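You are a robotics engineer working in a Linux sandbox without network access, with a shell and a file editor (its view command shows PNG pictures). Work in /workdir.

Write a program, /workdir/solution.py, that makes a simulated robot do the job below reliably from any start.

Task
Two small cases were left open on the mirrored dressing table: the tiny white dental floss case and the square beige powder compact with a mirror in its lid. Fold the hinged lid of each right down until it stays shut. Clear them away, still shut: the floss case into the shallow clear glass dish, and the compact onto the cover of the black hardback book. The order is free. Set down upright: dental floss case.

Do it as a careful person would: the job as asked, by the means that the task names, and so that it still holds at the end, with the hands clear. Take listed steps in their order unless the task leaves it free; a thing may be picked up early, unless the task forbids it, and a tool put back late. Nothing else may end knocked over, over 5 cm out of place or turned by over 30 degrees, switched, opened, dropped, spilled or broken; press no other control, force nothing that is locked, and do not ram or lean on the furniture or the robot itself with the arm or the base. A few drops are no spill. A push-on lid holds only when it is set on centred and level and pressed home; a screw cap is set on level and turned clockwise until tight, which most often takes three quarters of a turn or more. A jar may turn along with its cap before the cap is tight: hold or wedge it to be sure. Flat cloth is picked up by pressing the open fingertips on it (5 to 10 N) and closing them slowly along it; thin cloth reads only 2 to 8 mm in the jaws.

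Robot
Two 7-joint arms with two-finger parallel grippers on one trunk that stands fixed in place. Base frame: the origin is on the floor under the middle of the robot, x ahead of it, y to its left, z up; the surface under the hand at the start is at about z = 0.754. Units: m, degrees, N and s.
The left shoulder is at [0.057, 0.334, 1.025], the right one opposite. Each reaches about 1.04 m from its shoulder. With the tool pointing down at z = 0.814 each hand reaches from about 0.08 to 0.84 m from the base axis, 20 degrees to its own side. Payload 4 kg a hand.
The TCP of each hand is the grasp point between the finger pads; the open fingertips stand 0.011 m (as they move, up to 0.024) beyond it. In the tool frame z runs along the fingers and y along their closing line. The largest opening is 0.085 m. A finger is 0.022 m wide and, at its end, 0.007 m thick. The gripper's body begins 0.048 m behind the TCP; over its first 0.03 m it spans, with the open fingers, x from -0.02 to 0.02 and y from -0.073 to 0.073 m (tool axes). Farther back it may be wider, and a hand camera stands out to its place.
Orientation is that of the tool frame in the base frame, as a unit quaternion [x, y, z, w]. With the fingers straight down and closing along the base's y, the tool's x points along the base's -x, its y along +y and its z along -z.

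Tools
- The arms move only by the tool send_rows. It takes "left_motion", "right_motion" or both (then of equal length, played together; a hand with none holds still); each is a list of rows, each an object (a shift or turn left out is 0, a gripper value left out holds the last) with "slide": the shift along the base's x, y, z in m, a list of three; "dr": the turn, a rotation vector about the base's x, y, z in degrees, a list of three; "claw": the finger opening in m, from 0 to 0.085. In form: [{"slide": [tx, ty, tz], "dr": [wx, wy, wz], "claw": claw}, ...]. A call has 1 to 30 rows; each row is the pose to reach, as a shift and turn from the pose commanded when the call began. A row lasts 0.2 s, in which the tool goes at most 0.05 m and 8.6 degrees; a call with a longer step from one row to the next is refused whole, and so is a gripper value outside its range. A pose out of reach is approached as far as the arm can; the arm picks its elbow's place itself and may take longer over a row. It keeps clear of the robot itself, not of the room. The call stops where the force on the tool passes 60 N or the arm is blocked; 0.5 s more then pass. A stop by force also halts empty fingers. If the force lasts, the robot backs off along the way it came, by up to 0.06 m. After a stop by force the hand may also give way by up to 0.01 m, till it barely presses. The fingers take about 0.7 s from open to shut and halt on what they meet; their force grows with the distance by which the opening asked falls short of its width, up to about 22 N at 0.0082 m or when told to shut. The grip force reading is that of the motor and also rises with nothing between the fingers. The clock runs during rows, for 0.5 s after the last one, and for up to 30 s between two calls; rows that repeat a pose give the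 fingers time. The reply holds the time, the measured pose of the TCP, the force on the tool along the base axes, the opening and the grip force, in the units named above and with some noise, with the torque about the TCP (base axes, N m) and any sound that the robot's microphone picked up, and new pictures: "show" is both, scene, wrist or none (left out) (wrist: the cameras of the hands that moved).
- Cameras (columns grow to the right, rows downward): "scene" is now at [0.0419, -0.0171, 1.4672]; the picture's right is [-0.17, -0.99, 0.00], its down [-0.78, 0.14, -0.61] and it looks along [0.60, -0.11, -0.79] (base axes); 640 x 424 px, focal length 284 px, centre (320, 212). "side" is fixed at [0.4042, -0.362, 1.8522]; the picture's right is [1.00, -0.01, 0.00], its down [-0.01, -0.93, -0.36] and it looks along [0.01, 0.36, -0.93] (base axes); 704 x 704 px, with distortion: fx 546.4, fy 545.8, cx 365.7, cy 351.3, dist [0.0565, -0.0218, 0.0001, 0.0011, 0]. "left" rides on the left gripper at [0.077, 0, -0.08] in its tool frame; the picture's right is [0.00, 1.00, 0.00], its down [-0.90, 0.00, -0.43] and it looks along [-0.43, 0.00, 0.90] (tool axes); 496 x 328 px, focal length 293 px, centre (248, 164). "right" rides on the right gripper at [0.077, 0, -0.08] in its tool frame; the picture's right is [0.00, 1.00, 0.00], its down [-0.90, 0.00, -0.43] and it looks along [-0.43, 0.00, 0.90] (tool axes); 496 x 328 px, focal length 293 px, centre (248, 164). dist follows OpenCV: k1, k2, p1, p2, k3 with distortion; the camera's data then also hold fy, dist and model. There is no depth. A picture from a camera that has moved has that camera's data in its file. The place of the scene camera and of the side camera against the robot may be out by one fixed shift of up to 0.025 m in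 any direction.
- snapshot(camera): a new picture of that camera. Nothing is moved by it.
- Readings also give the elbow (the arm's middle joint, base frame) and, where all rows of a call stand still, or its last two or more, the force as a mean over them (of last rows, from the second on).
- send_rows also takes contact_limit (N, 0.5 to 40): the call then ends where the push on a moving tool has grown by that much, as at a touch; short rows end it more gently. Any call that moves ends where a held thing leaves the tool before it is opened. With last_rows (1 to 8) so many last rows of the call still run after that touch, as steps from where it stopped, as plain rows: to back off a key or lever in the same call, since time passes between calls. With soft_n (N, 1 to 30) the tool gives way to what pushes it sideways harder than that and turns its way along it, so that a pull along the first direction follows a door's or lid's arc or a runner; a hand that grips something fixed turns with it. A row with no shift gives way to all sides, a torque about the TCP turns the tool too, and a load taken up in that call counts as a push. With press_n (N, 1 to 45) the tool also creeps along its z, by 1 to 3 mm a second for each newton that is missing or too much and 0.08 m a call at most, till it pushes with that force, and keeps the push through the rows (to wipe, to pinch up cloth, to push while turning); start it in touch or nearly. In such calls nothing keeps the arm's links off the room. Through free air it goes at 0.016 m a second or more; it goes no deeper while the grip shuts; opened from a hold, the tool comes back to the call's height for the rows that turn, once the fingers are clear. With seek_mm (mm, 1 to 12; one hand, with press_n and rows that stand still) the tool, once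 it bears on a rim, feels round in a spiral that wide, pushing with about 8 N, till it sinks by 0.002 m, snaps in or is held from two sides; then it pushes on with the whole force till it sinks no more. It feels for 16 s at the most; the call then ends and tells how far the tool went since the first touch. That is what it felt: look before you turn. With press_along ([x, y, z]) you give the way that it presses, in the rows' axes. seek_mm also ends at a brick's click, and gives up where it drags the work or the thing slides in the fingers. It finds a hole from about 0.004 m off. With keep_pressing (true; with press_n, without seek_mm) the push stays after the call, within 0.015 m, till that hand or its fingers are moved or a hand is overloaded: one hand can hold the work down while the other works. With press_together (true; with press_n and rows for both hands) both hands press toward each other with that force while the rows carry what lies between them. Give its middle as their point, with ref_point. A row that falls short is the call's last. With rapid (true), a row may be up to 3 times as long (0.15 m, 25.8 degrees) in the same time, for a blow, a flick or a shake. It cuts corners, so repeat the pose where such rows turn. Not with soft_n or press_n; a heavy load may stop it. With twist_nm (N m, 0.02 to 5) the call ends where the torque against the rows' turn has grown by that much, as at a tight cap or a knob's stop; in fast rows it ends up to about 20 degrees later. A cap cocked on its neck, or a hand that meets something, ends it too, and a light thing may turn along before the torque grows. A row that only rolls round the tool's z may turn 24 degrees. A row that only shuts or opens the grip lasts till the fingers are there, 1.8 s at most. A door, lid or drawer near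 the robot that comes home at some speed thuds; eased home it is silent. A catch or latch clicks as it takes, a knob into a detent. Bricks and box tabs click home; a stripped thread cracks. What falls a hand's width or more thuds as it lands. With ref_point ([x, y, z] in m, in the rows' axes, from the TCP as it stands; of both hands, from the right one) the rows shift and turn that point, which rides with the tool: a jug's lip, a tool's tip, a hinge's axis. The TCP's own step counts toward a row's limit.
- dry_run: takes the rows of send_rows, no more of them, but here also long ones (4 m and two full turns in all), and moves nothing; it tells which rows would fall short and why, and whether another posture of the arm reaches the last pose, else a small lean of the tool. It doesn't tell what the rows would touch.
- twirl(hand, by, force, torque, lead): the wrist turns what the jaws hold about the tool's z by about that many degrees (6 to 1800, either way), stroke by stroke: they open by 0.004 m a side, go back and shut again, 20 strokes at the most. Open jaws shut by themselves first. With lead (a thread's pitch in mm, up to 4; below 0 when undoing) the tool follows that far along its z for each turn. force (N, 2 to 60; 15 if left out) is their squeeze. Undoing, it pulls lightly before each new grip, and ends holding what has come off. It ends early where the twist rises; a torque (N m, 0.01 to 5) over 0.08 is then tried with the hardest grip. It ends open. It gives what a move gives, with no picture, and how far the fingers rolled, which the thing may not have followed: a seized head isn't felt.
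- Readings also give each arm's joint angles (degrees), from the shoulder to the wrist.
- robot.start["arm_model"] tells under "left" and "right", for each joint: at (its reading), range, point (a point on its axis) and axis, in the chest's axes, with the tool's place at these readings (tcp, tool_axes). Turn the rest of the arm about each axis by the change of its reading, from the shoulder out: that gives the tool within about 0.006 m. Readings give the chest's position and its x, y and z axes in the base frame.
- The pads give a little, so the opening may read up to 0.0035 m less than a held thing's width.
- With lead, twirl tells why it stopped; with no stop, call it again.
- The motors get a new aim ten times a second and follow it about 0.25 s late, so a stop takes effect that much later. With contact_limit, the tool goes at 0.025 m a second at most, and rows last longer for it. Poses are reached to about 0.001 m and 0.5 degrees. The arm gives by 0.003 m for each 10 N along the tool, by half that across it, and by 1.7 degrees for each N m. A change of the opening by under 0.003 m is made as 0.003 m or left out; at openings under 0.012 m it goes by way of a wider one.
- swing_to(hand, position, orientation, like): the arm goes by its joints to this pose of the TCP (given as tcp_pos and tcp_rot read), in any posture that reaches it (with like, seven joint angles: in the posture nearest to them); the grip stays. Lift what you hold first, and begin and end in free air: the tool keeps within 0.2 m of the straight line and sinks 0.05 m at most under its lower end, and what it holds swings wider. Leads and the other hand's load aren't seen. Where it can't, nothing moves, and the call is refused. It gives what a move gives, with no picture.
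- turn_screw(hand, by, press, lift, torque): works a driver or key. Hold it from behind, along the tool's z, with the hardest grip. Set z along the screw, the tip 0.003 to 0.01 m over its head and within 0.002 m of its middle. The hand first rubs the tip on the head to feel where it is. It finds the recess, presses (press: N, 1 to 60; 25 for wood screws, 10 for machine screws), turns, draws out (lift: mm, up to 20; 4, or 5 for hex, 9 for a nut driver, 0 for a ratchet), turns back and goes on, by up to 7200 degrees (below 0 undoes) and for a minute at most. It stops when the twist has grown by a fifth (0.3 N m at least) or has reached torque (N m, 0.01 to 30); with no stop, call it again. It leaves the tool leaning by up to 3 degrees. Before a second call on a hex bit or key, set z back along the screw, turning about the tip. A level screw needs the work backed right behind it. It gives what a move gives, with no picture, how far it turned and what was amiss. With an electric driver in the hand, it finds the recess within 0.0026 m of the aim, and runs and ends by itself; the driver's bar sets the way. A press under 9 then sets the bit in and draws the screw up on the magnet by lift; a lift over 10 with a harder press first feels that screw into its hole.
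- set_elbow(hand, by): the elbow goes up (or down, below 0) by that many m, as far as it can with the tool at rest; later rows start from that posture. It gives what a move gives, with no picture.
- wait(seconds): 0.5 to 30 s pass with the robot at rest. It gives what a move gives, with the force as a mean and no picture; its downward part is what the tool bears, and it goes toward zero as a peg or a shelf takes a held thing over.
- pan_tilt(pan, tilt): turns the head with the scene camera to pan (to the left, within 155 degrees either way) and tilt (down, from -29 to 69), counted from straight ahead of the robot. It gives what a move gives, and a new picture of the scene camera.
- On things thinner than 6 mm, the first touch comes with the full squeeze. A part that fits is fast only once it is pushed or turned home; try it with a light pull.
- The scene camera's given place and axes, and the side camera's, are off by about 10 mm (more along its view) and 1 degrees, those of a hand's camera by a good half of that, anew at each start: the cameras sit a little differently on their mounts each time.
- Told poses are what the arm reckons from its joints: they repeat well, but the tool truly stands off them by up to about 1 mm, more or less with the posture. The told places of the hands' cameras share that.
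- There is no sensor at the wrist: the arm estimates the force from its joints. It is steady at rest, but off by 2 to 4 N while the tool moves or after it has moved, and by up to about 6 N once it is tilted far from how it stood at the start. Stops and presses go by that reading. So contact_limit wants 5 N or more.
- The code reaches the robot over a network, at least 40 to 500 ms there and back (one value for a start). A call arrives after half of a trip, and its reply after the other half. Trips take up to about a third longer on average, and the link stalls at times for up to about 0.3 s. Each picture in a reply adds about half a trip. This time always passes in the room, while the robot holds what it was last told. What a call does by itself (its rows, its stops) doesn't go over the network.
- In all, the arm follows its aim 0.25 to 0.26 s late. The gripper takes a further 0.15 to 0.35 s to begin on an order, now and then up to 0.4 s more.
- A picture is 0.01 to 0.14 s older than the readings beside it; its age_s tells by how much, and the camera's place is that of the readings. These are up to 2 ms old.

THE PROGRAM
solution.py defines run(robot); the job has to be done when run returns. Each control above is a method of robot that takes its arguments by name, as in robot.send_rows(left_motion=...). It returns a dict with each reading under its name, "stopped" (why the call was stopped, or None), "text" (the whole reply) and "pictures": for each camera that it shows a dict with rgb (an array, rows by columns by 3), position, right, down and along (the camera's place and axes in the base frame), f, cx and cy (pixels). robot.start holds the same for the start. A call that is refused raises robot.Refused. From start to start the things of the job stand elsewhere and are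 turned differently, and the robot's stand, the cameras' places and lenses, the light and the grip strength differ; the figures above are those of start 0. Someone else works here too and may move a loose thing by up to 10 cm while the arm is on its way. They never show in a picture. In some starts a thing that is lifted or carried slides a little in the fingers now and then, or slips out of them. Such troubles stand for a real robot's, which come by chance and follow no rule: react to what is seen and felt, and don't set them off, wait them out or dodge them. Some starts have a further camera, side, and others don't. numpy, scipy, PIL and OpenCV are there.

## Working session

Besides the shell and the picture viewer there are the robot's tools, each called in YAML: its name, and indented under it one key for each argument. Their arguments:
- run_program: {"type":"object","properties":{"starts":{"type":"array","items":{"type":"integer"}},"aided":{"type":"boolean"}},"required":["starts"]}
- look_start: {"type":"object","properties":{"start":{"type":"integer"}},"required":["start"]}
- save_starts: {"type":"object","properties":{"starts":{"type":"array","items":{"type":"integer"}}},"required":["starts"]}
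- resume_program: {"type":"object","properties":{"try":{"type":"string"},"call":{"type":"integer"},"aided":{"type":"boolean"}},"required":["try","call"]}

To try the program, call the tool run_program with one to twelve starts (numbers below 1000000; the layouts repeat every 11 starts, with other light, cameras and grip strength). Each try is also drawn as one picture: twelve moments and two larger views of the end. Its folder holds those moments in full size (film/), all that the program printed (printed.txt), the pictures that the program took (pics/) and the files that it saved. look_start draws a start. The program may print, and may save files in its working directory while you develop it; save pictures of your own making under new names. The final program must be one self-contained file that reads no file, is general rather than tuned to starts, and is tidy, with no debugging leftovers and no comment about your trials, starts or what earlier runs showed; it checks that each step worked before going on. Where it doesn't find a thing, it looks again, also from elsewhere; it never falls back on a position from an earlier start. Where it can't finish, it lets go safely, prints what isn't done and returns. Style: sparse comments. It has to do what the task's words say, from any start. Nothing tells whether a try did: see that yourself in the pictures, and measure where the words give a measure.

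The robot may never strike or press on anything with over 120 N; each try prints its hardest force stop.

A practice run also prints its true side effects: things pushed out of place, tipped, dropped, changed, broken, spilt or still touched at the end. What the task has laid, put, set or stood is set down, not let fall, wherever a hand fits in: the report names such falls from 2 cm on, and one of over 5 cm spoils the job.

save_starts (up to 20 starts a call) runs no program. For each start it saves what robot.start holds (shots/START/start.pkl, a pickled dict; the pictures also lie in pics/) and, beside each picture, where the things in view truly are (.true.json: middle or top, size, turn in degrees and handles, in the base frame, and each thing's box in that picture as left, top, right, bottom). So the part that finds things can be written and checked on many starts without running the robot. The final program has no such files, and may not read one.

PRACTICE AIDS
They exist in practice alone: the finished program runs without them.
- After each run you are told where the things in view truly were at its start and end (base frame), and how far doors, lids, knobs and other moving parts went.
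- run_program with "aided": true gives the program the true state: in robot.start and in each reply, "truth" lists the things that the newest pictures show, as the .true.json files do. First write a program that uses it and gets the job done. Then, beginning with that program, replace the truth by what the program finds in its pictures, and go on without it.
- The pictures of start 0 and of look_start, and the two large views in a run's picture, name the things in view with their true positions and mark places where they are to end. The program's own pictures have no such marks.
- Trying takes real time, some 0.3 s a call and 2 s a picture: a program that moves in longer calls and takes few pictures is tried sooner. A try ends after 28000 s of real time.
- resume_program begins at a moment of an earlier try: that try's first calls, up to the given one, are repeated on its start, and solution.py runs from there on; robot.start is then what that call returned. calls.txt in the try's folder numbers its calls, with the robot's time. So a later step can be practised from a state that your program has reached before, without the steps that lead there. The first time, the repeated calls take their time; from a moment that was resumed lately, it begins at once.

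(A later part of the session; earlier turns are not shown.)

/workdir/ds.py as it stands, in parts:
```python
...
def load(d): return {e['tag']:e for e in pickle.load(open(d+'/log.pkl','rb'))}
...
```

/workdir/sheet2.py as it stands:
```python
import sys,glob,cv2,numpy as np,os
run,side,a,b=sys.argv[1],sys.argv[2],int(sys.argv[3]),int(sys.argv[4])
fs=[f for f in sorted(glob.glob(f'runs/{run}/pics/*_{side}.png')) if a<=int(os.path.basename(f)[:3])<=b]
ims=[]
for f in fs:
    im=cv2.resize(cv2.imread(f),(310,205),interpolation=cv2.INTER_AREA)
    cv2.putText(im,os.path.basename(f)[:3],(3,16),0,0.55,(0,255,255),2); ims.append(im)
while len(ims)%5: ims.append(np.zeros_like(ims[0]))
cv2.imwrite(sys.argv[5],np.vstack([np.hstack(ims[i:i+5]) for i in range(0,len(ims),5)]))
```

```bash
cd /workdir && sed -n 420,936p solution.py
```

```text
    """The edge of the raised part of the table that the dish stands on."""
    shape = Shape(0.005, lines=[([-0.1, 0, 0], [0.1, 0, 0])])


def find(views, kind, area, last=None):
    """The best fit of this kind of thing in the area, or None."""
    def merit(thing):
        turned_round = last and min(last.state, thing.state) > AJAR and abs(wrap(thing.pose[3] - last.pose[3])) > 120
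        return thing.evidence * (0.6 if turned_round or SHUT < thing.state <= AJAR else 1)

    def best_of(guesses, spread):
        rough = sorted((fit(views, kind, state, pose, spread, ROUGH) for state, pose in guesses), key=merit)
        return max((fit(views, kind, thing.state, thing.pose, spread * 0.7) for thing in rough[-10:]), key=merit)

    some_states = {FALLEN, SHUT, AJAR, 60, 100} & set(kind.states)
    guesses = list(kind.guesses(views, area)) + [(state, last.pose) for state in some_states if last]
    if not guesses:
        return None
    best = best_of(guesses, kind.spread)
    best = best_of([best.recast(state, turn) for state in some_states | {best.state} for turn in kind.turns], kind.spread)
    best = best_of([best.recast(state, 0) for state in kind.states], kind.spread / 2)
    best = fit(views, kind, best.state, best.pose, kind.spread / 3)
    if kind is Compact and last and best.state == SHUT:
        best.pose[3] = last.pose[3] + wrap(best.pose[3] - last.pose[3], 90)
    return best if best.score >= kind.least else None


def find_step(views, case, dish):
    """Where it is not seen, the step is taken to be right beside the case."""
    nearest = case.at[1] - 0.04
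    poses = np.array([[0.6, y, dish.at[2], turn] for y in np.arange(nearest, dish.at[1] - 0.3, -0.0005) for turn in range(-6, 7)])
    scores = match(views, Step.shape, poses)[0] * (poses[:, 1] > dish.at[1] + 0.03)
    return Thing(Step, 0, poses[scores.argmax()] if scores.max() > 0.42 else np.array([0.6, nearest, dish.at[2], 0]), scores.max(), 0.2)


def bulk(thing):
    """Points on the outside of something that the hand has to keep off."""
    if thing.kind is Step:
        section = [(0, z) for z in np.arange(0, -0.05, -0.008)] + [(y, 0) for y in np.arange(-0.015, -0.1, -0.015)]
        return thing.point([(x, y, z) for x in np.arange(-0.2, 0.15, 0.008) for y, z in section])
    if thing.kind is Book:
        steps = np.linspace(-0.55, 0.55, 15)
        return thing.point([(a * Book.size[0], b * Book.size[1], z) for a, b, z in product(steps, steps, (0, -0.03, -0.06))])
    rings = [(0.044, 0.031)] if thing.kind is Dish else [(0.013 if z > -0.025 else 0.023, z) for z in np.arange(0, -0.15, -0.008)]
    return np.vstack([thing.point(spin(np.arange(0, 360, 10)).apply([radius, 0, z])) for radius, z in rings])


# The arm

class Hand:
    def __init__(self, robot, side, home, posture, yaws, cruise, clutter, surveys, area):
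        self.robot, self.side, self.home, self.posture = robot, side, home, posture
        self.yaws, self.cruise, self.clutter, self.surveys, self.area = yaws, cruise, clutter, surveys, area
        self.outward = np.sign(home[1])
        self.mount, self.views, self.around, self.alarms = np.zeros(6), [], {}, 0
        self.load, self.held_at, self.dropped = None, None, False
        self.note(robot.start, True)

    def note(self, reply, adopt):
        self.reply, self.opening = reply, reply[self.side + "_grip_width"]
        self.true_at, self.true_turn = np.array(reply[self.side + "_tcp_pos"]), Rot.from_quat(reply[self.side + "_tcp_rot"])
        if adopt:
            self.at, self.turn = self.true_at, self.true_turn

    def play(self, poses, claw=None, **options):
        """Runs through the poses; tells whether the last one was reached."""
        for first in range(0, len(poses), 30):
            rows = [{"slide": (at - self.at).tolist(), "dr": (turn * self.turn.inv()).as_rotvec(degrees=True).tolist(),
                     **({} if claw is None else {"claw": claw})} for at, turn in poses[first:first + 30]]
            reply = self.robot.send_rows(**{self.side + "_motion": rows}, **options)
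            self.at, self.turn = poses[first:first + 30][-1]
            self.note(reply, False)
            astray = np.linalg.norm(self.at - self.true_at) > 0.006 or (self.turn * self.true_turn.inv()).magnitude() > np.radians(2.5)
            if reply["stopped"] or astray:
                self.note(reply, True)
            if self.load is not None:
                self.held_at = self.true_at
                if self.opening < self.load[1, 1] - self.load[0, 1] - 0.008:
                    self.load, self.dropped = None, True
                    raise Setback("it slipped out of the fingers")
            if reply["stopped"] or astray:
                return False
        return True

    def line(self, start, goal, step=0.04):
        """Poses between two poses, turning the way that the wrist can go."""
        middle = aim(np.mean(self.yaws))
        a, b = ((turn * middle.inv()).as_rotvec(degrees=True) for turn in (start[1], goal[1]))
        count = int(max(1, np.ceil(np.linalg.norm(goal[0] - start[0]) / step), np.ceil(np.linalg.norm(b - a) / 8)))
        return [(start[0] + (goal[0] - start[0]) * t, Rot.from_rotvec(a + (b - a) * t, degrees=True) * middle)
                for t in np.linspace(0, 1, count + 1)[1:]]

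    def move(self, *goals, step=0.04, rest=0, **options):
        poses = [(self.at, self.turn)]
        for goal in goals:
            poses += self.line(poses[-1], goal, step)
        return self.play(poses[1:] + poses[-1:] * rest, **options)

    def must_move(self, *goals, **options):
        if not self.move(*goals, **options):
            raise Setback("the arm did not get there")

    def travel(self, at, turn, height, **options):
        """Goes up to at least that height, across and down again."""
        height = max(height, min(at[2], self.at[2]))
        start, end = (np.array([*p[:2], max(p[2], height)]) for p in (self.at, at))
        goals = [(start, self.turn)] * bool(start[2] > self.at[2]) + [(end, turn)] + [(at, turn)] * bool(end[2] > at[2])
        self.must_move(*goals, rest=1, **options)

    def feel(self, at, limit, step=0.003):
        """Goes towards the place until it is stopped twice at one spot; tells whether it was."""
        for _ in range(4):
            before = self.true_at
            if self.move((at, self.turn), step=step, contact_limit=limit):
                return False
            if np.linalg.norm(self.true_at - before) < 0.002:
                break
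        return True

    def set_claw(self, opening):
        self.play([(self.at, self.turn)] * 2, claw=opening)

    def view(self):
        """The picture of the last move if it took one, else a new one."""
        if self.side not in self.reply.get("pictures", {}):
            self.play([(self.at, self.turn)], show="wrist")
        boxes = list(hand_boxes(self.opening)[:4]) + ([] if self.load is None else [self.load])
        screens = [self.true_at + self.true_turn.apply(list(product(*box.T))) for box in boxes]
        return View(self.reply["pictures"][self.side], self.mount, screens)

    def look(self, sights):
        """Pictures from sights (target, distance, yaw, pitch); the first ones also calibrate the camera."""
        views = []
        for target, distance, yaw, pitch in sights:
            turn = aim(yaw, pitch)
            at = np.array(target) - turn.apply(CAMERA_WAY * distance + CAMERA_AT)
            at[2] = max(at[2], self.cruise)
            try:
                self.travel(at, turn, self.cruise, show="wrist", claw=WIDE if self.load is None else None)
            except Setback:
                if self.reply["stopped"]:
                    raise
            views.append(self.view())
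        if len(self.views) < 9:
            self.views += views
            calibrate(self.views)
        return views

    def facing(self, heading, period):
        """The yaws within the wrist's range that line up with the heading."""
        return np.arange(self.yaws[0] + (heading - self.yaws[0]) % period, self.yaws[1], period)

    def clearances(self, places, turn, opening):
        """The gap between the hand, with its load, and the things around, at each of these places."""
        boxes = np.array(list(hand_boxes(opening)) + ([] if self.load is None else [self.load]))
        points = np.vstack([bulk(thing) for thing in self.around.values()] + [[[0, 0, 0]]])
        axes = turn.as_matrix()
        local = (points @ axes - (np.array(places) @ axes)[:, None])[:, :, None]
        out = np.maximum(boxes[:, 0] - local, local - boxes[:, 1])
        return (np.linalg.norm(np.maximum(out, 0), axis=3) + np.minimum(out.max(3), 0)).min((1, 2))

    def choose(self, plans, opening):
        """Of plans (drawback, poses), the one that best keeps off the things around, also on the way down."""
        rated = []
        for drawback, poses in plans:
            gaps = [self.clearances(poses[0][0] + np.outer(np.arange(0, 0.12, 0.02), UP), poses[0][1], opening).min()]
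            gaps += [self.clearances([at], turn, opening)[0] for at, turn in poses[::-3]]
            if min(gaps) > 0:
                rated.append((min(*gaps, 0.015) - drawback, poses))
        if not rated:
            raise NoRoom("there is no room for the hand")
        return max(rated, key=lambda plan: plan[0])[1]

    def rise(self, height):
        """Goes straight up; a load that is still held is first lowered till it rests, and let go."""
        if self.load is not None:
            self.load = None
            self.feel(self.at - UP * 0.3, 6, step=0.005)
            self.set_claw(min(self.opening + 0.016, WIDE))
        if self.at[2] < height:
            self.move((np.array([*self.at[:2], height]), self.turn))

    def go_home(self):
        self.rise(self.home[2])
        if self.at[0] > 0.47:
            self.move((np.array([0.47, *self.at[1:]]), self.turn))
        turn = aim(self.outward * 30)
        try:
            self.note(self.robot.swing_to(hand=self.side, position=self.home, orientation=turn.as_quat().tolist(), like=self.posture), True)
        except self.robot.Refused:
            self.move((np.array(self.home), turn))


# The job

def close_look(hand, kind, at):
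    angles = [(5, -11), (30, -24), (58, -18)] if at[0] > 0.64 else [(8, 6), (50, 20), (95, 6)]
    if abs(yaw_of(hand.turn)) > 50:
        angles.reverse()
    return hand.look([(at + UP * 0.02, kind.distance, hand.outward * yaw, pitch) for yaw, pitch in angles])


def near(at, reach):
    return [(at[0] - reach, at[0] + reach), (at[1] - reach, at[1] + reach)]


def locate(hand, kind, last):
    """Looks closely where the thing last was; if it is gone, searches the table from other places."""
    for shift in (None, (0, 0), (0.04, 0.08), (-0.04, -0.08)):
        if shift:
            views = hand.look([(np.add(target, [*shift, 0]), *rest) for target, *rest in hand.surveys])
            last = find(views, kind, hand.area)
        for _ in range(2):
            if last:
                before, last = last, find(close_look(hand, kind, last.at), kind, near(last.at, 0.2 if kind is Book else 0.13), last)
                if last and np.linalg.norm(last.at - before.at) < 0.05:
                    return last
    return None


def still_there(hand, thing, share=0.65):
    """Checks one picture; grows milder with each alarm, so that a poor view cannot hold up the job."""
    now = fit([hand.view()], thing.kind, thing.state, thing.pose, thing.kind.spread * [0.6, 0.6, 0, 0.4])
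    seen = now.score > thing.score * share * min(1, 0.8 ** (hand.alarms - 1))
    hand.alarms += not seen
    return seen


def hover(hand, case, at, turn, opening):
    hand.travel(at, turn, hand.cruise, claw=opening, show="wrist")
    if not still_there(hand, case):
        raise Setback("it is no longer where it was")


def come_down(hand, case, at):
    """Lowers the fingers beside the case, and makes sure that it has not been moved meanwhile."""
    if hand.feel(at, 7, step=0.005) and hand.true_at[2] > at[2] + 0.005:
        raise NoRoom("something is in the way")
    if not still_there(hand, case, 0.48 if case.kind is Floss else 0.65):
        raise Setback("it is no longer where it was")


def work_floss(hand, case, plans, opening, widths):
    """Grips the case at the first pose of the best plan, goes through the others and lets go."""
    (at, turn), *poses = hand.choose(plans, opening)
    hover(hand, case, at + UP * 0.025, turn, opening)
    come_down(hand, case, at)
    hand.set_claw(0.0)
    gripped = widths[0] < hand.opening < widths[1]
    if gripped:
        hand.play(poses)
    hand.set_claw(opening)
    if not gripped:
        raise Setback("it was not gripped")


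def fold_floss(hand, case):
    """Holds the lid by its ends and swings it about the hinge, by up to half of the way."""
    sweep = case.state + 6 if case.state < 65 else case.state / 2 + 2
    offset = np.array([-0.003 if case.state >= 65 else 0.003, 0, 0.008 + tip_length(0.034)])
    plans = []
    for yaw in hand.facing(case.pose[3], 180):
        poses = []
        for share in np.sin(np.linspace(0, np.pi / 2, 31)):
            lean = tilt(sweep * (share - 0.5))
            at = case.point(Floss.hinge + lean.apply(offset) + [0.0015 * share, 0, -0.0005 * (share > 0)])
            poses.append((at, spin(case.pose[3]) * lean * aim(yaw - case.pose[3])))
        plans.append((abs(yaw + 80) * 1e-5, poses))
    work_floss(hand, case, plans, 0.048, (0.03, 0.038))


def make_room(hand, case, spot):
    """Takes the floss case by its top, askew if need be, and draws it along the table towards the free spot."""
    period, most, opening = (180, 15, 0.046) if case.state > AJAR else (90, 40, 0.056)
    way = (spot - case.at) * [1, 1, 0]
    shifts, plans = np.linspace(0, way * min(1, 0.06 / np.linalg.norm(way)), 16), []
    for yaw, skew, lean in product(hand.facing(case.pose[3], period), np.linspace(-most, most, 5), (0, -15, 15, -30, 30)):
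        turn = aim(yaw + skew, lean)
        at = case.point(Floss.anchor(case.state)) + UP * 0.005 * abs(np.sin(np.radians(lean))) - turn.apply([0, 0, tip_length(0.034)])
        plans.append(((abs(skew) + abs(lean)) * 1e-4, [(at + shift, turn) for shift in shifts]))
    work_floss(hand, case, plans, opening, (0.01, 0.05))


def fold_compact(hand, case):
    """Draws the shut fingertips from behind the lid along its arc, and eases it home."""
    plans = []
    for across, yaw, lean in product((0, 0.014, -0.014, 0.027, -0.027), hand.facing(case.pose[3], 90), (0, -15)):
        half, turn = 0.011 if abs(wrap(yaw - case.pose[3], 180)) < 45 else 0.0075, tilt(lean) * aim(yaw)
        tips = [case.point(Compact.hinge + tilt(-angle).apply([0.059, across, 0.008]) - [half, 0, 0]) for angle in np.arange(case.state + 6, 7, -4)]
        plans.append((abs(across) * 0.1 + abs(yaw - 40) * 2e-5 - lean * 6e-4, [(tip - turn.apply([0, 0, tip_length(0)]), turn) for tip in tips]))
    (at, turn), *arc = hand.choose(plans, 0)
    hover(hand, case, at + UP * 0.025, turn, 0.0)
    come_down(hand, case, at)
    if not hand.play(arc):
        raise Setback("the lid did not give way")
    hand.feel(np.array([*hand.at[:2], case.at[2] + Compact.height + tip_length(0) - 0.006]), 6, step=0.001)


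# sag: how much lower the case may hang, should it slide in the fingers.
Grip = namedtuple("Grip", "size opening lean tips sag")
ON_COMPACT = Grip((0.068, 0.068, 0.0166), WIDE, -15, (0, 0, 0.0055), 0.033)
ON_FLOSS = Grip((0.034, 0.015, 0.0344), 0.03, 0, (0, 0, 0.008), 0.02)
ON_FALLEN = Grip((0.034, 0.034, 0.0155), 0.05, 0, (0, 0, 0.004), 0.01)
IN_DISH = Grip((0.034, 0.034, 0.0155), 0.0405, 0, (0, 0, 0.007), 0.01)
# One and the same hold on the floss case, a quarter turn apart.
LYING = Grip((0.034, 0.034, 0.0155), 0.05, 55, (-0.0065, 0, 0.012), 0)
STANDING = Grip((0.0155, 0.034, 0.0344), 0.05, -35, (-0.0042, 0, 0.0107), 0)
# The heading of the leaning hand for that turn: straight ahead, its wrist would come too near the shoulder.
ASLANT = -55


def holding(grip, at, yaw):
    """The tool's pose when it holds a case that rests at that place."""
    turn = aim(yaw, grip.lean)
    return at + spin(yaw).apply(grip.tips) - turn.apply([0, 0, tip_length(grip.size[1])]), turn


def press_down(hand, case, grip, yaw):
    """Presses on the case with the shut fingertips, which brings the lid home; gives the case with its level as felt."""
    turn = aim(yaw, grip.lean if case.kind is Compact else 0)
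    top = case.at + UP * (grip.size[2] + 0.009 * abs(turn.apply([1, 0, 0])[2])) - turn.apply([0, 0, tip_length(0)])
    hover(hand, case, top + UP * 0.015, turn, 0.0)
    touched = hand.feel(top - UP * 0.015, 10, step=0.002)
    error = hand.true_at[2] - top[2]
    hand.move((hand.at + UP * 0.025, hand.turn))
    if not touched or abs(error) > 0.006:
        raise Setback("the lid is not down")
    return case._replace(state=min(case.state, SHUT), pose=case.pose + [0, 0, error, 0])


def pick_up(hand, case, grip, yaws):
    """Grips the case at the best of yaws (drawback, yaw); gives the place and the yaw that it had."""
    yaw = yaw_of(hand.choose([(drawback, [holding(grip, case.at, yaw)]) for drawback, yaw in yaws], grip.opening)[0][1])
    case = press_down(hand, case, grip, yaw)
    at, turn = holding(grip, case.at, yaw)
    hand.must_move((at + UP * (grip.size[2] + 0.015), turn), claw=grip.opening, rest=4)
    come_down(hand, case, at)
    hand.set_claw(0.0)
    if not -0.003 < hand.opening - grip.size[1] < 0.007:
        hand.set_claw(grip.opening)
        raise Setback("it was not gripped")
    corners = np.array(list(product((-0.5, 0.5), (-0.5, 0.5), (-grip.sag / grip.size[2], 1)))) * grip.size
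    local = turn.inv().apply(case.at + spin(yaw).apply(corners) - at)
    hand.load = np.array([local.min(0), local.max(0)])
    return case.at, yaw


def carry(hand, at, turn):
    """Carries the load there as low as the things around allow, so that it could not fall far."""
    levels = min(hand.at[2], at[2]) + np.arange(0, 0.25, 0.005)
    routes = []
    for bulge in (0, 0.04, 0.08, 0.12) if BottleCap in hand.around else (0,):
        places, turns = zip((hand.at, hand.turn), *hand.line((hand.at, hand.turn), (at, turn), 0.012))
        places = np.array(places)
        places[:, 1] += hand.outward * bulge * np.sin(np.linspace(0, np.pi, len(places)))
        heights = np.zeros(len(places))
        for i, (place, way) in enumerate(zip(places, turns)):
            tight = hand.clearances([[*place[:2], z] for z in levels], way, hand.opening) < 0.018
            heights[i] = max(levels[tight].max(initial=0) + 0.005, levels[0] + hand.clutter)
        heights[[0, -1]] = np.maximum(heights[[0, -1]], (hand.at[2] + 0.015, at[2]))
        heights = maximum_filter1d(heights, 3)
        places[:, 2] = np.minimum(np.maximum.accumulate(heights), np.maximum.accumulate(heights[::-1])[::-1])
        routes.append((heights.max() + 0.05 * bulge, list(zip(places, turns))))
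    hand.must_move(*min(routes, key=lambda route: route[0])[1], step=0.025, rest=1, show="wrist")


def set_down(hand, grip, at, yaw):
    """Lowers the load till it rests, and only then lets go."""
    if not hand.feel(holding(grip, at, yaw)[0] - UP * 0.02, 6):
        raise Setback("nothing is under it")
    hand.load = None
    hand.set_claw(grip.opening)


def put(hand, grip, at, yaw):
    carry(hand, *holding(grip, at + UP * (0.015 + grip.sag), yaw))
    set_down(hand, grip, at, yaw)


def quarter_turn(hand, case, first_grip, first_yaw, last_grip, last_yaw):
    at, _ = pick_up(hand, case, first_grip, [(0, first_yaw)])
    hand.must_move((hand.at + UP * 0.03, hand.turn), holding(last_grip, at + UP * 0.03, last_yaw), step=0.015)
    set_down(hand, last_grip, at, last_yaw)
    hand.go_home()


def stand_up(hand, case, spot):
    """Brings the fallen case to the free spot with its lid towards the leaning hand; from there, turns it upright."""
    amiss = wrap(ASLANT - 180 - case.pose[3])
    if abs(amiss) > 12 or np.linalg.norm(case.at - spot) > 0.02:
        grip = IN_DISH if Dish in hand.around and has_arrived(case, hand.around[Dish]) else ON_FALLEN
        _, yaw = pick_up(hand, case, grip, [(abs(yaw + amiss / 2 + 90) * 1e-4, yaw) for yaw in hand.facing(case.pose[3], 90)])
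        put(hand, grip, spot, np.clip(yaw + amiss, -250, hand.yaws[1]))
    else:
        quarter_turn(hand, case, LYING, ASLANT - 180 - amiss, STANDING, ASLANT)
        hand.dropped = False


def lay_down(hand, case, spot):
    """A dropped case may stand on any edge; laid flat on the free spot, it shows by its seam where the lid is."""
    amiss = wrap(ASLANT - case.pose[3], 180)
    if abs(amiss) > 12 or np.linalg.norm(case.at - spot) > 0.02:
        pick_up(hand, case, ON_FLOSS, [(abs(yaw + 100) * 1e-4, yaw) for yaw in hand.facing(case.pose[3] + 90, 180)])
        put(hand, ON_FLOSS, spot, ASLANT - 90)
    else:
        quarter_turn(hand, case, STANDING, ASLANT - amiss, LYING, ASLANT - 180)


def seat(goal):
    return goal.at + UP * 0.005 if goal.kind is Dish else goal.at + [-0.008, 0.015, 0]


def has_arrived(case, goal):
    offset = spin(-goal.pose[3]).apply(case.at - goal.at)
    if goal.kind is Dish:
        return np.hypot(*offset[:2]) < 0.015 and abs(offset[2] - 0.005) < 0.012
    return (np.abs(offset[:2]) < np.array(Book.size) / 2 - 0.036).all() and abs(offset[2]) < 0.012


def find_again(hand, kind):
    goal = locate(hand, kind, hand.around[kind])
    if not goal:
        raise Setback(f"the {kind.name} was not found again")
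    hand.around[kind] = goal
    return goal


def deliver(hand, case, goal, grip, last_yaw):
    heading, period = (case.pose[3] + 90, 180) if case.kind is Floss else (case.pose[3], 90)
    yaws = [(abs(abs(yaw) - 40) * 2e-5 + abs(wrap(yaw - heading, 180)) * 1e-4, yaw) for yaw in hand.facing(heading, period)]
    origin = pick_up(hand, case, grip, yaws)
    try:
        for _ in range(3):
            carry(hand, *holding(grip, seat(goal) + UP * (0.02 + grip.sag), last_yaw))
            if still_there(hand, goal):
                return set_down(hand, grip, seat(goal), last_yaw)
            goal = find_again(hand, goal.kind)
        raise Setback(f"the {goal.kind.name} was not where it had been seen")
    except Setback:
        if hand.load is not None:
            put(hand, grip, *origin)
        raise


def clear_away(hand, kind, goal_kind, fold, grip, last_yaw):
    """Looks, takes the next step and looks again, till the case stands shut in its place. Tells what is amiss."""
    views = hand.look(hand.surveys)
    case, goal = find(views, kind, hand.area), find(views, goal_kind, hand.area)
    goal = locate(hand, goal_kind, goal)
    case = case or locate(hand, kind, None)
    if not case:
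        return "it was not found"
    spot = case.at
    if kind is Compact:
        obstacle = find(views, BottleCap, hand.area)
    else:
        obstacle = goal and find_step(views, case, goal)
    hand.around = {thing.kind: thing for thing in (goal, obstacle) if thing}
    trouble, placed, pressed, cramped = "it was not shut and put in its place", False, False, 0
    for _ in range(32):
        try:
            case, goal = locate(hand, kind, case), hand.around.get(goal_kind)
            if not case:
                return "it was not found"
            arrived = placed and has_arrived(case, goal)
            if cramped >= 2:
                if np.linalg.norm(spot - case.at) < 0.03:
                    spot = case.at + [0, 0.04, 0]
                cramped = 0
                make_room(hand, case, spot)
            elif case.state == FALLEN:
                stand_up(hand, case, spot)
            elif case.state > AJAR:
                fold(hand, case)
            elif kind is Floss and hand.dropped:
                lay_down(hand, case, spot)
            elif not goal:
                press_down(hand, case, grip, last_yaw)
                return f"the {goal_kind.name} was not found"
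            elif not arrived:
                placed = pressed = False
                deliver(hand, case, goal, grip, last_yaw)
                placed = True
            elif not pressed or case.state != SHUT:
                press_down(hand, case, grip, last_yaw)
                pressed = True
            elif still_there(hand, goal):
                return None
            else:
                find_again(hand, goal_kind)
        except Setback as setback:
            trouble = str(setback)
            cramped += kind is Floss and isinstance(setback, NoRoom)
        if hand.held_at is not None:
            case, hand.held_at = case._replace(pose=np.array([*hand.held_at - UP * 0.03, case.pose[3]])), None
        hand.rise(hand.cruise)
    return trouble


def run(robot):
    right = Hand(robot, "right", [0.42, -0.22, 1.08], [-25, 20, -62, 88, 17, 85, 112], (-200, 0), 0.93, 0.05,
                 [([0.54, -0.10, 0.77], 0.36, 0, 0), ([0.54, -0.20, 0.77], 0.36, -40, 12), ([0.54, -0.18, 0.77], 0.36, -95, 0),
                  ([0.55, -0.44, 0.81], 0.34, -90, 0), ([0.55, -0.44, 0.81], 0.34, -45, 12), ([0.55, -0.44, 0.81], 0.34, -6, 6)],
                 [(0.38, 0.8), (-0.68, 0.2)])
    left = Hand(robot, "left", [0.42, 0.32, 1.08], [-30, 18, -50, 88, 15, 83, 130], (-45, 190), 0.995, 0.085,
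                [([0.54, 0.35, 0.81], 0.36, 4, 0), ([0.58, 0.35, 0.81], 0.36, 45, 10), ([0.56, 0.35, 0.81], 0.36, 95, 0),
                 ([0.74, 0.38, 0.88], 0.33, 50, -10), ([0.74, 0.38, 0.88], 0.33, 10, -10)],
                [(0.36, 0.95), (0.05, 0.7)])
    for hand in (left, right):
        hand.go_home()
    for hand, kind, *how in ((right, Floss, Dish, fold_floss, ON_FLOSS, -30), (left, Compact, Book, fold_compact, ON_COMPACT, 15)):
        try:
            trouble = clear_away(hand, kind, *how)
        except (Setback, robot.Refused) as error:
            trouble = str(error)
        print(f"Not done with the {kind.name}: {trouble}." if trouble else f"The {kind.name} is shut and in its place.")
        hand.go_home()
```

```bash
cd /workdir && ls runs/029_start4403/pics | grep left.png | tr '\n' ' '; echo; ls runs/029_start4404/pics | grep right.png | tr '\n' ' '; mkdir -p v; python sheet2.py 029_start4403 left 0 999 v/a.png; python sheet2.py 029_start4404 right 0 999 v/b.png; ls runs/029_start4403
```

```text
000_left.png 082_left.png 083_left.png 084_left.png 085_left.png 086_left.png 088_left.png 090_left.png 091_left.png 092_left.png 093_left.png 094_left.png 096_left.png 099_left.png 105_left.png 106_left.png 107_left.png 108_left.png 115_left.png 117_left.png 120_left.png 121_left.png 122_left.png 123_left.png 124_left.png 126_left.png 127_left.png 129_left.png 131_left.png 132_left.png 133_left.png 140_left.png 142_left.png 148_left.png 149_left.png 150_left.png 151_left.png 157_left.png 158_left.png 159_left.png 
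000_right.png 004_right.png 005_right.png 006_right.png 008_right.png 009_right.png 011_right.png 012_right.png 014_right.png 015_right.png 017_right.png 019_right.png 020_right.png 022_right.png 025_right.png 031_right.png 033_right.png 034_right.png 036_right.png 039_right.png 040_right.png 042_right.png 043_right.png 045_right.png 046_right.png 047_right.png 049_right.png 050_right.png 051_right.png 053_right.png 054_right.png 055_right.png 058_right.png 064_right.png 065_right.png 067_right.png 068_right.png 069_right.png 071_right.png 072_right.png 075_right.png 081_right.png 082_right.png 083_right.png 085_right.png 092_right.png 094_right.png 100_right.png 102_right.png 103_right.png 104_right.png 110_right.png 111_right.png 112_right.png calls.txt
film
film.png
pics
printed.txt
solution.py
```

View /workdir/v/a.png

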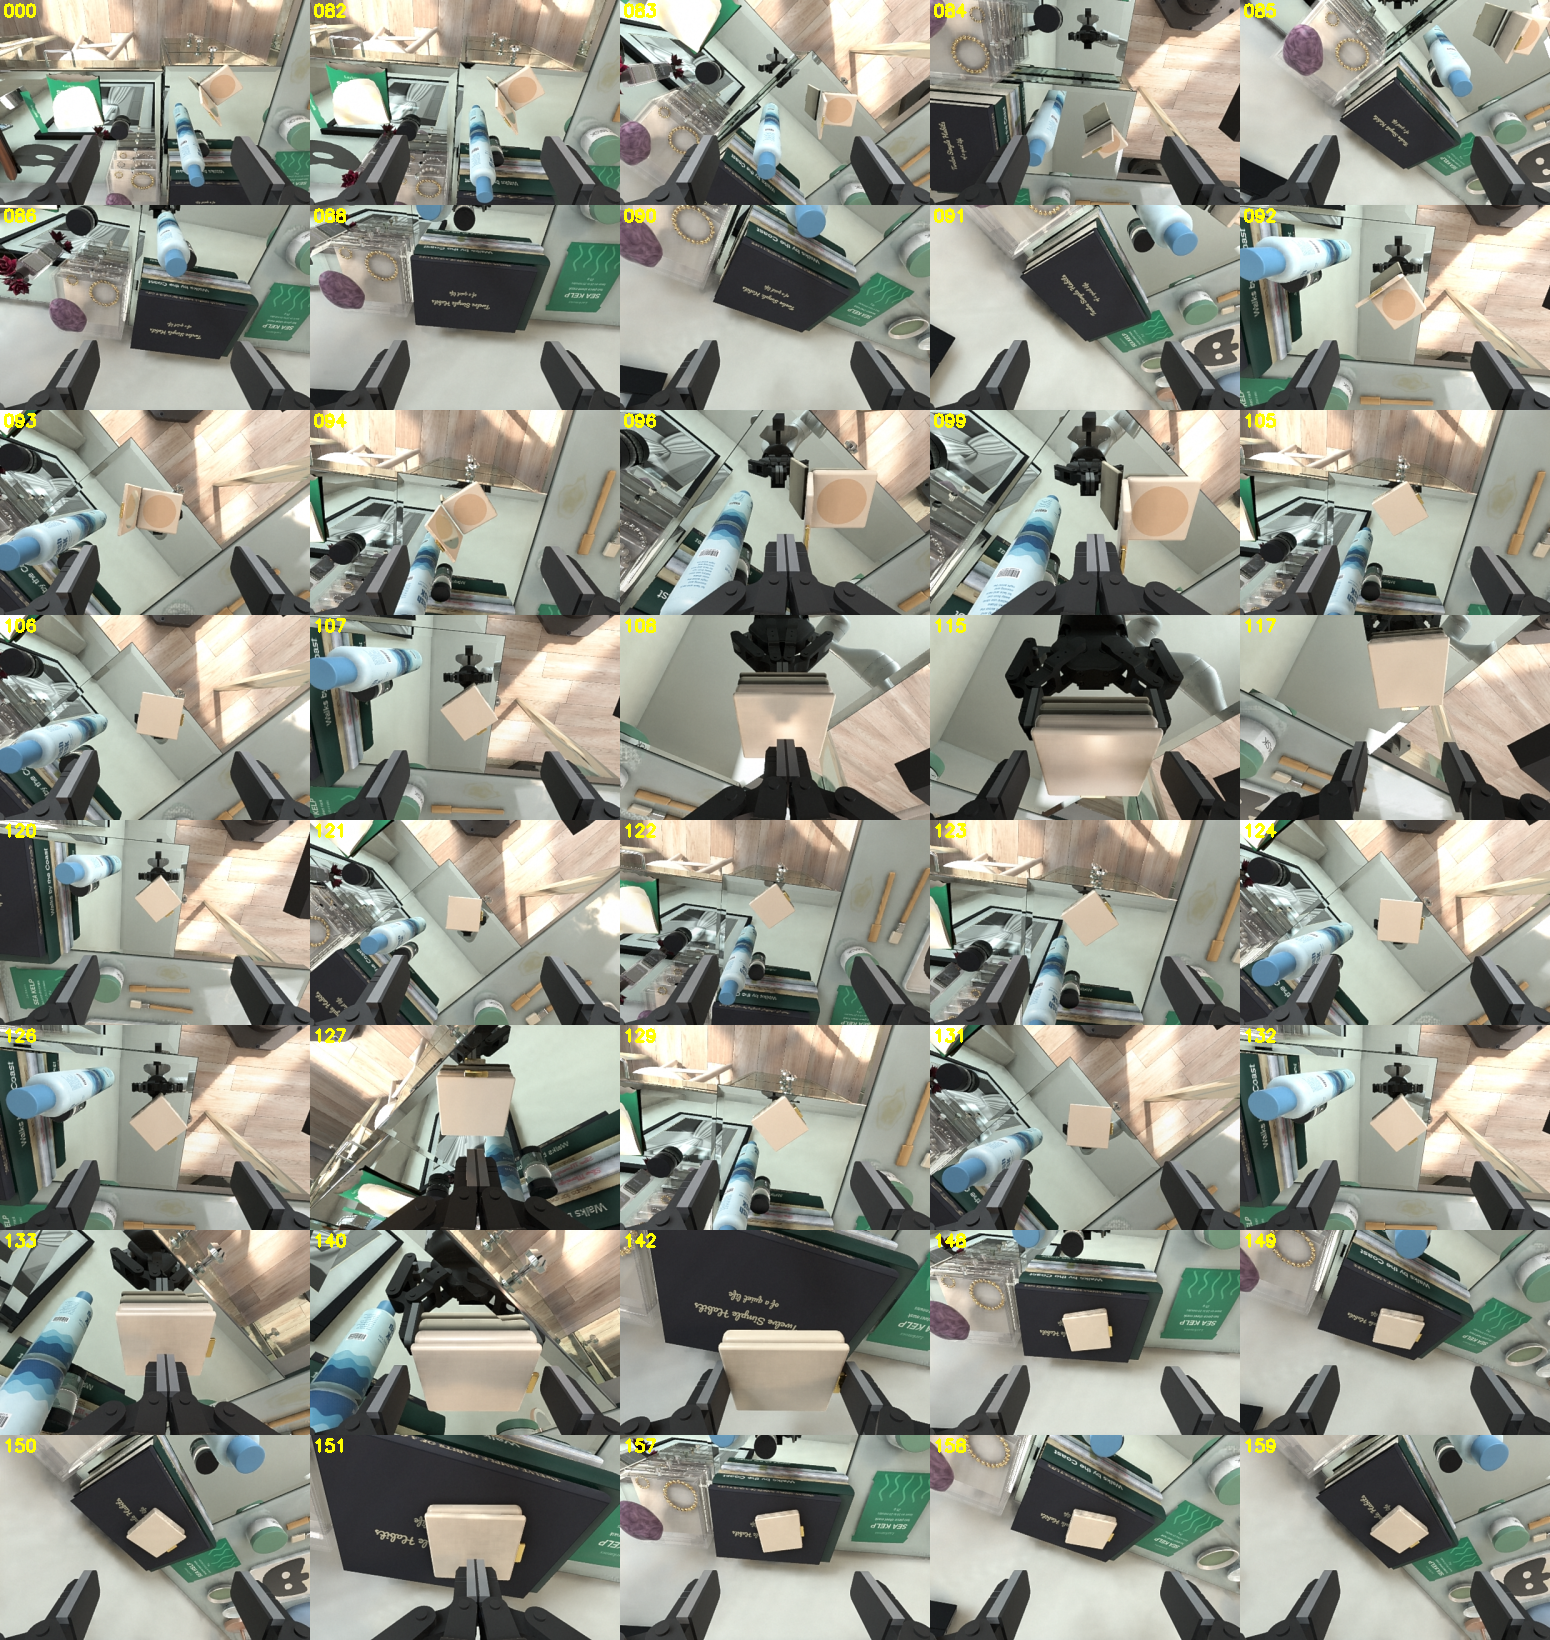

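View /workdir/v/b.png

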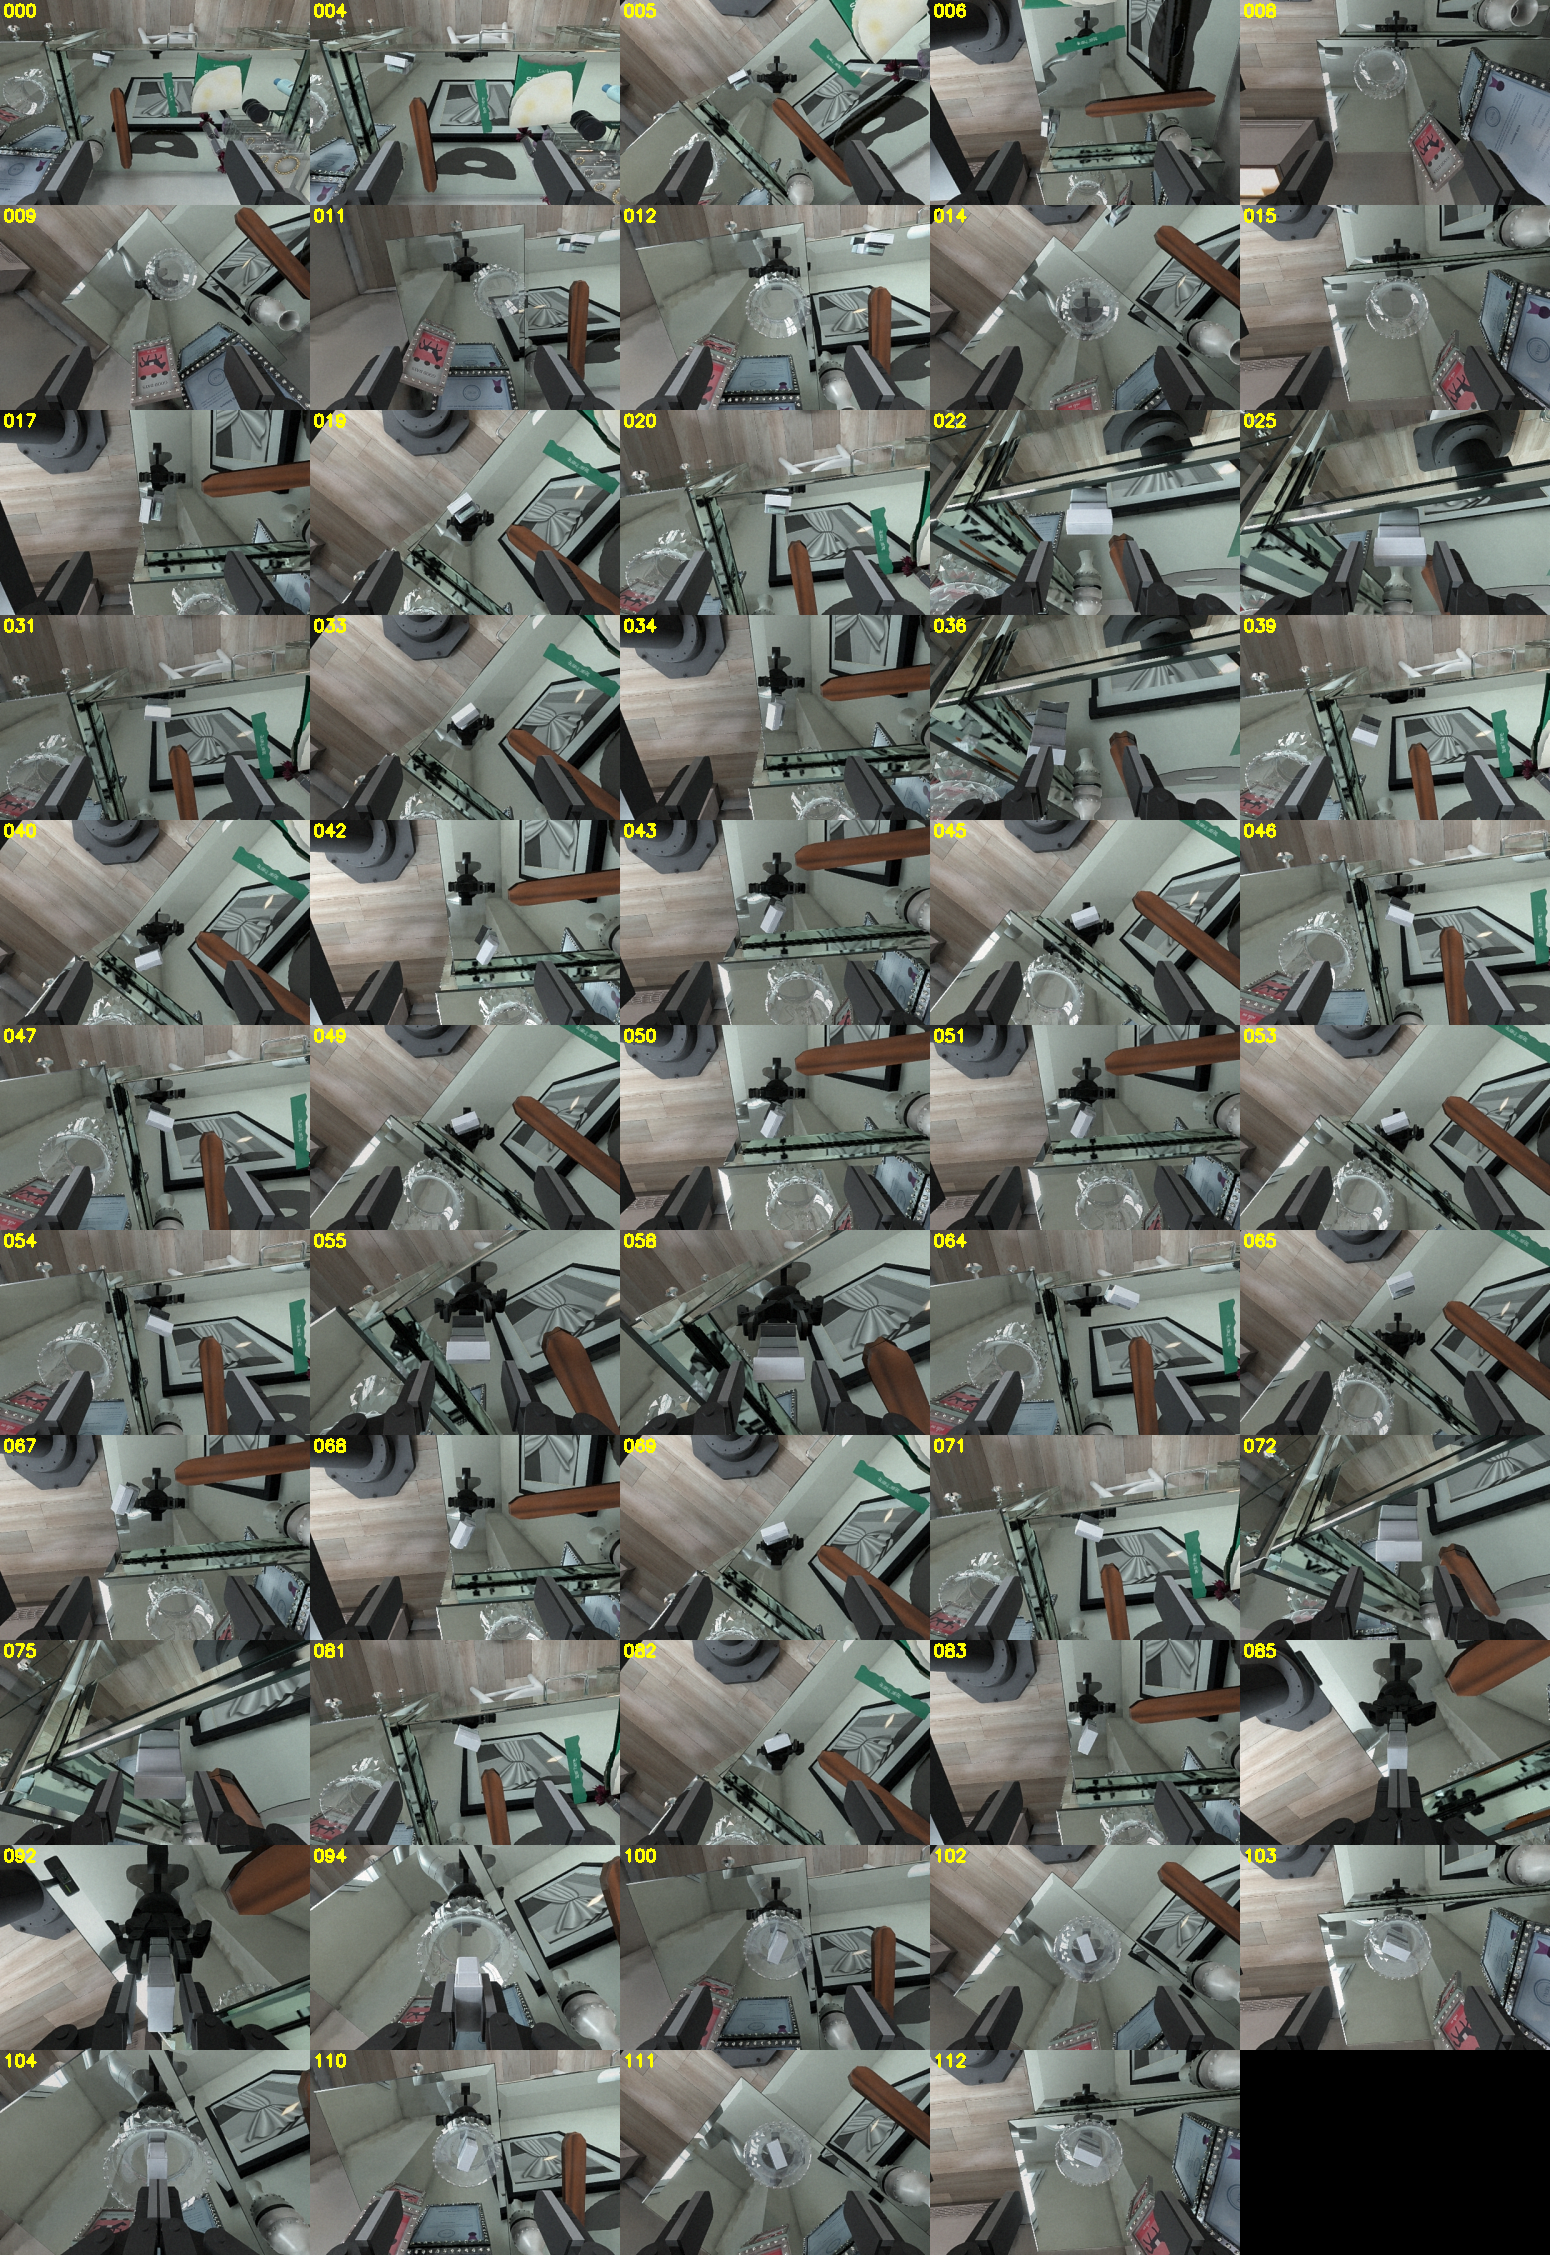

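```bash
cd /workdir && sed -n 92,104p runs/029_start4403/calls.txt | cut -c1-260; for n in 115 117; do python -c "
import json;d=json.load(open('runs/029_start4403/pics/${n}_left.json'));print($n,d.get('position'))"; done; cmp runs/029_start4403/solution.py solution.py && echo "tested file == solution.py"; grep -nE "open\(|truth|pickle|imwrite|np\.save|np\.load" solution.py; python -m py_compile solution.py && echo compiles
```

```text
92 269.3 s send_rows
93 275.9 s send_rows
94 277.2 s send_rows
95 279.2 s send_rows
96 281.2 s send_rows
97 283.2 s send_rows
98 289.9 s send_rows
99 291.9 s send_rows
100 293.9 s send_rows
101 305.2 s send_rows
102 306.6 s send_rows
103 308.9 s send_rows
104 311.0 s send_rows
115 [0.5729, 0.3715, 0.8783]
117 [0.5733, 0.3721, 0.9663]
tested file == solution.py
compiles
```

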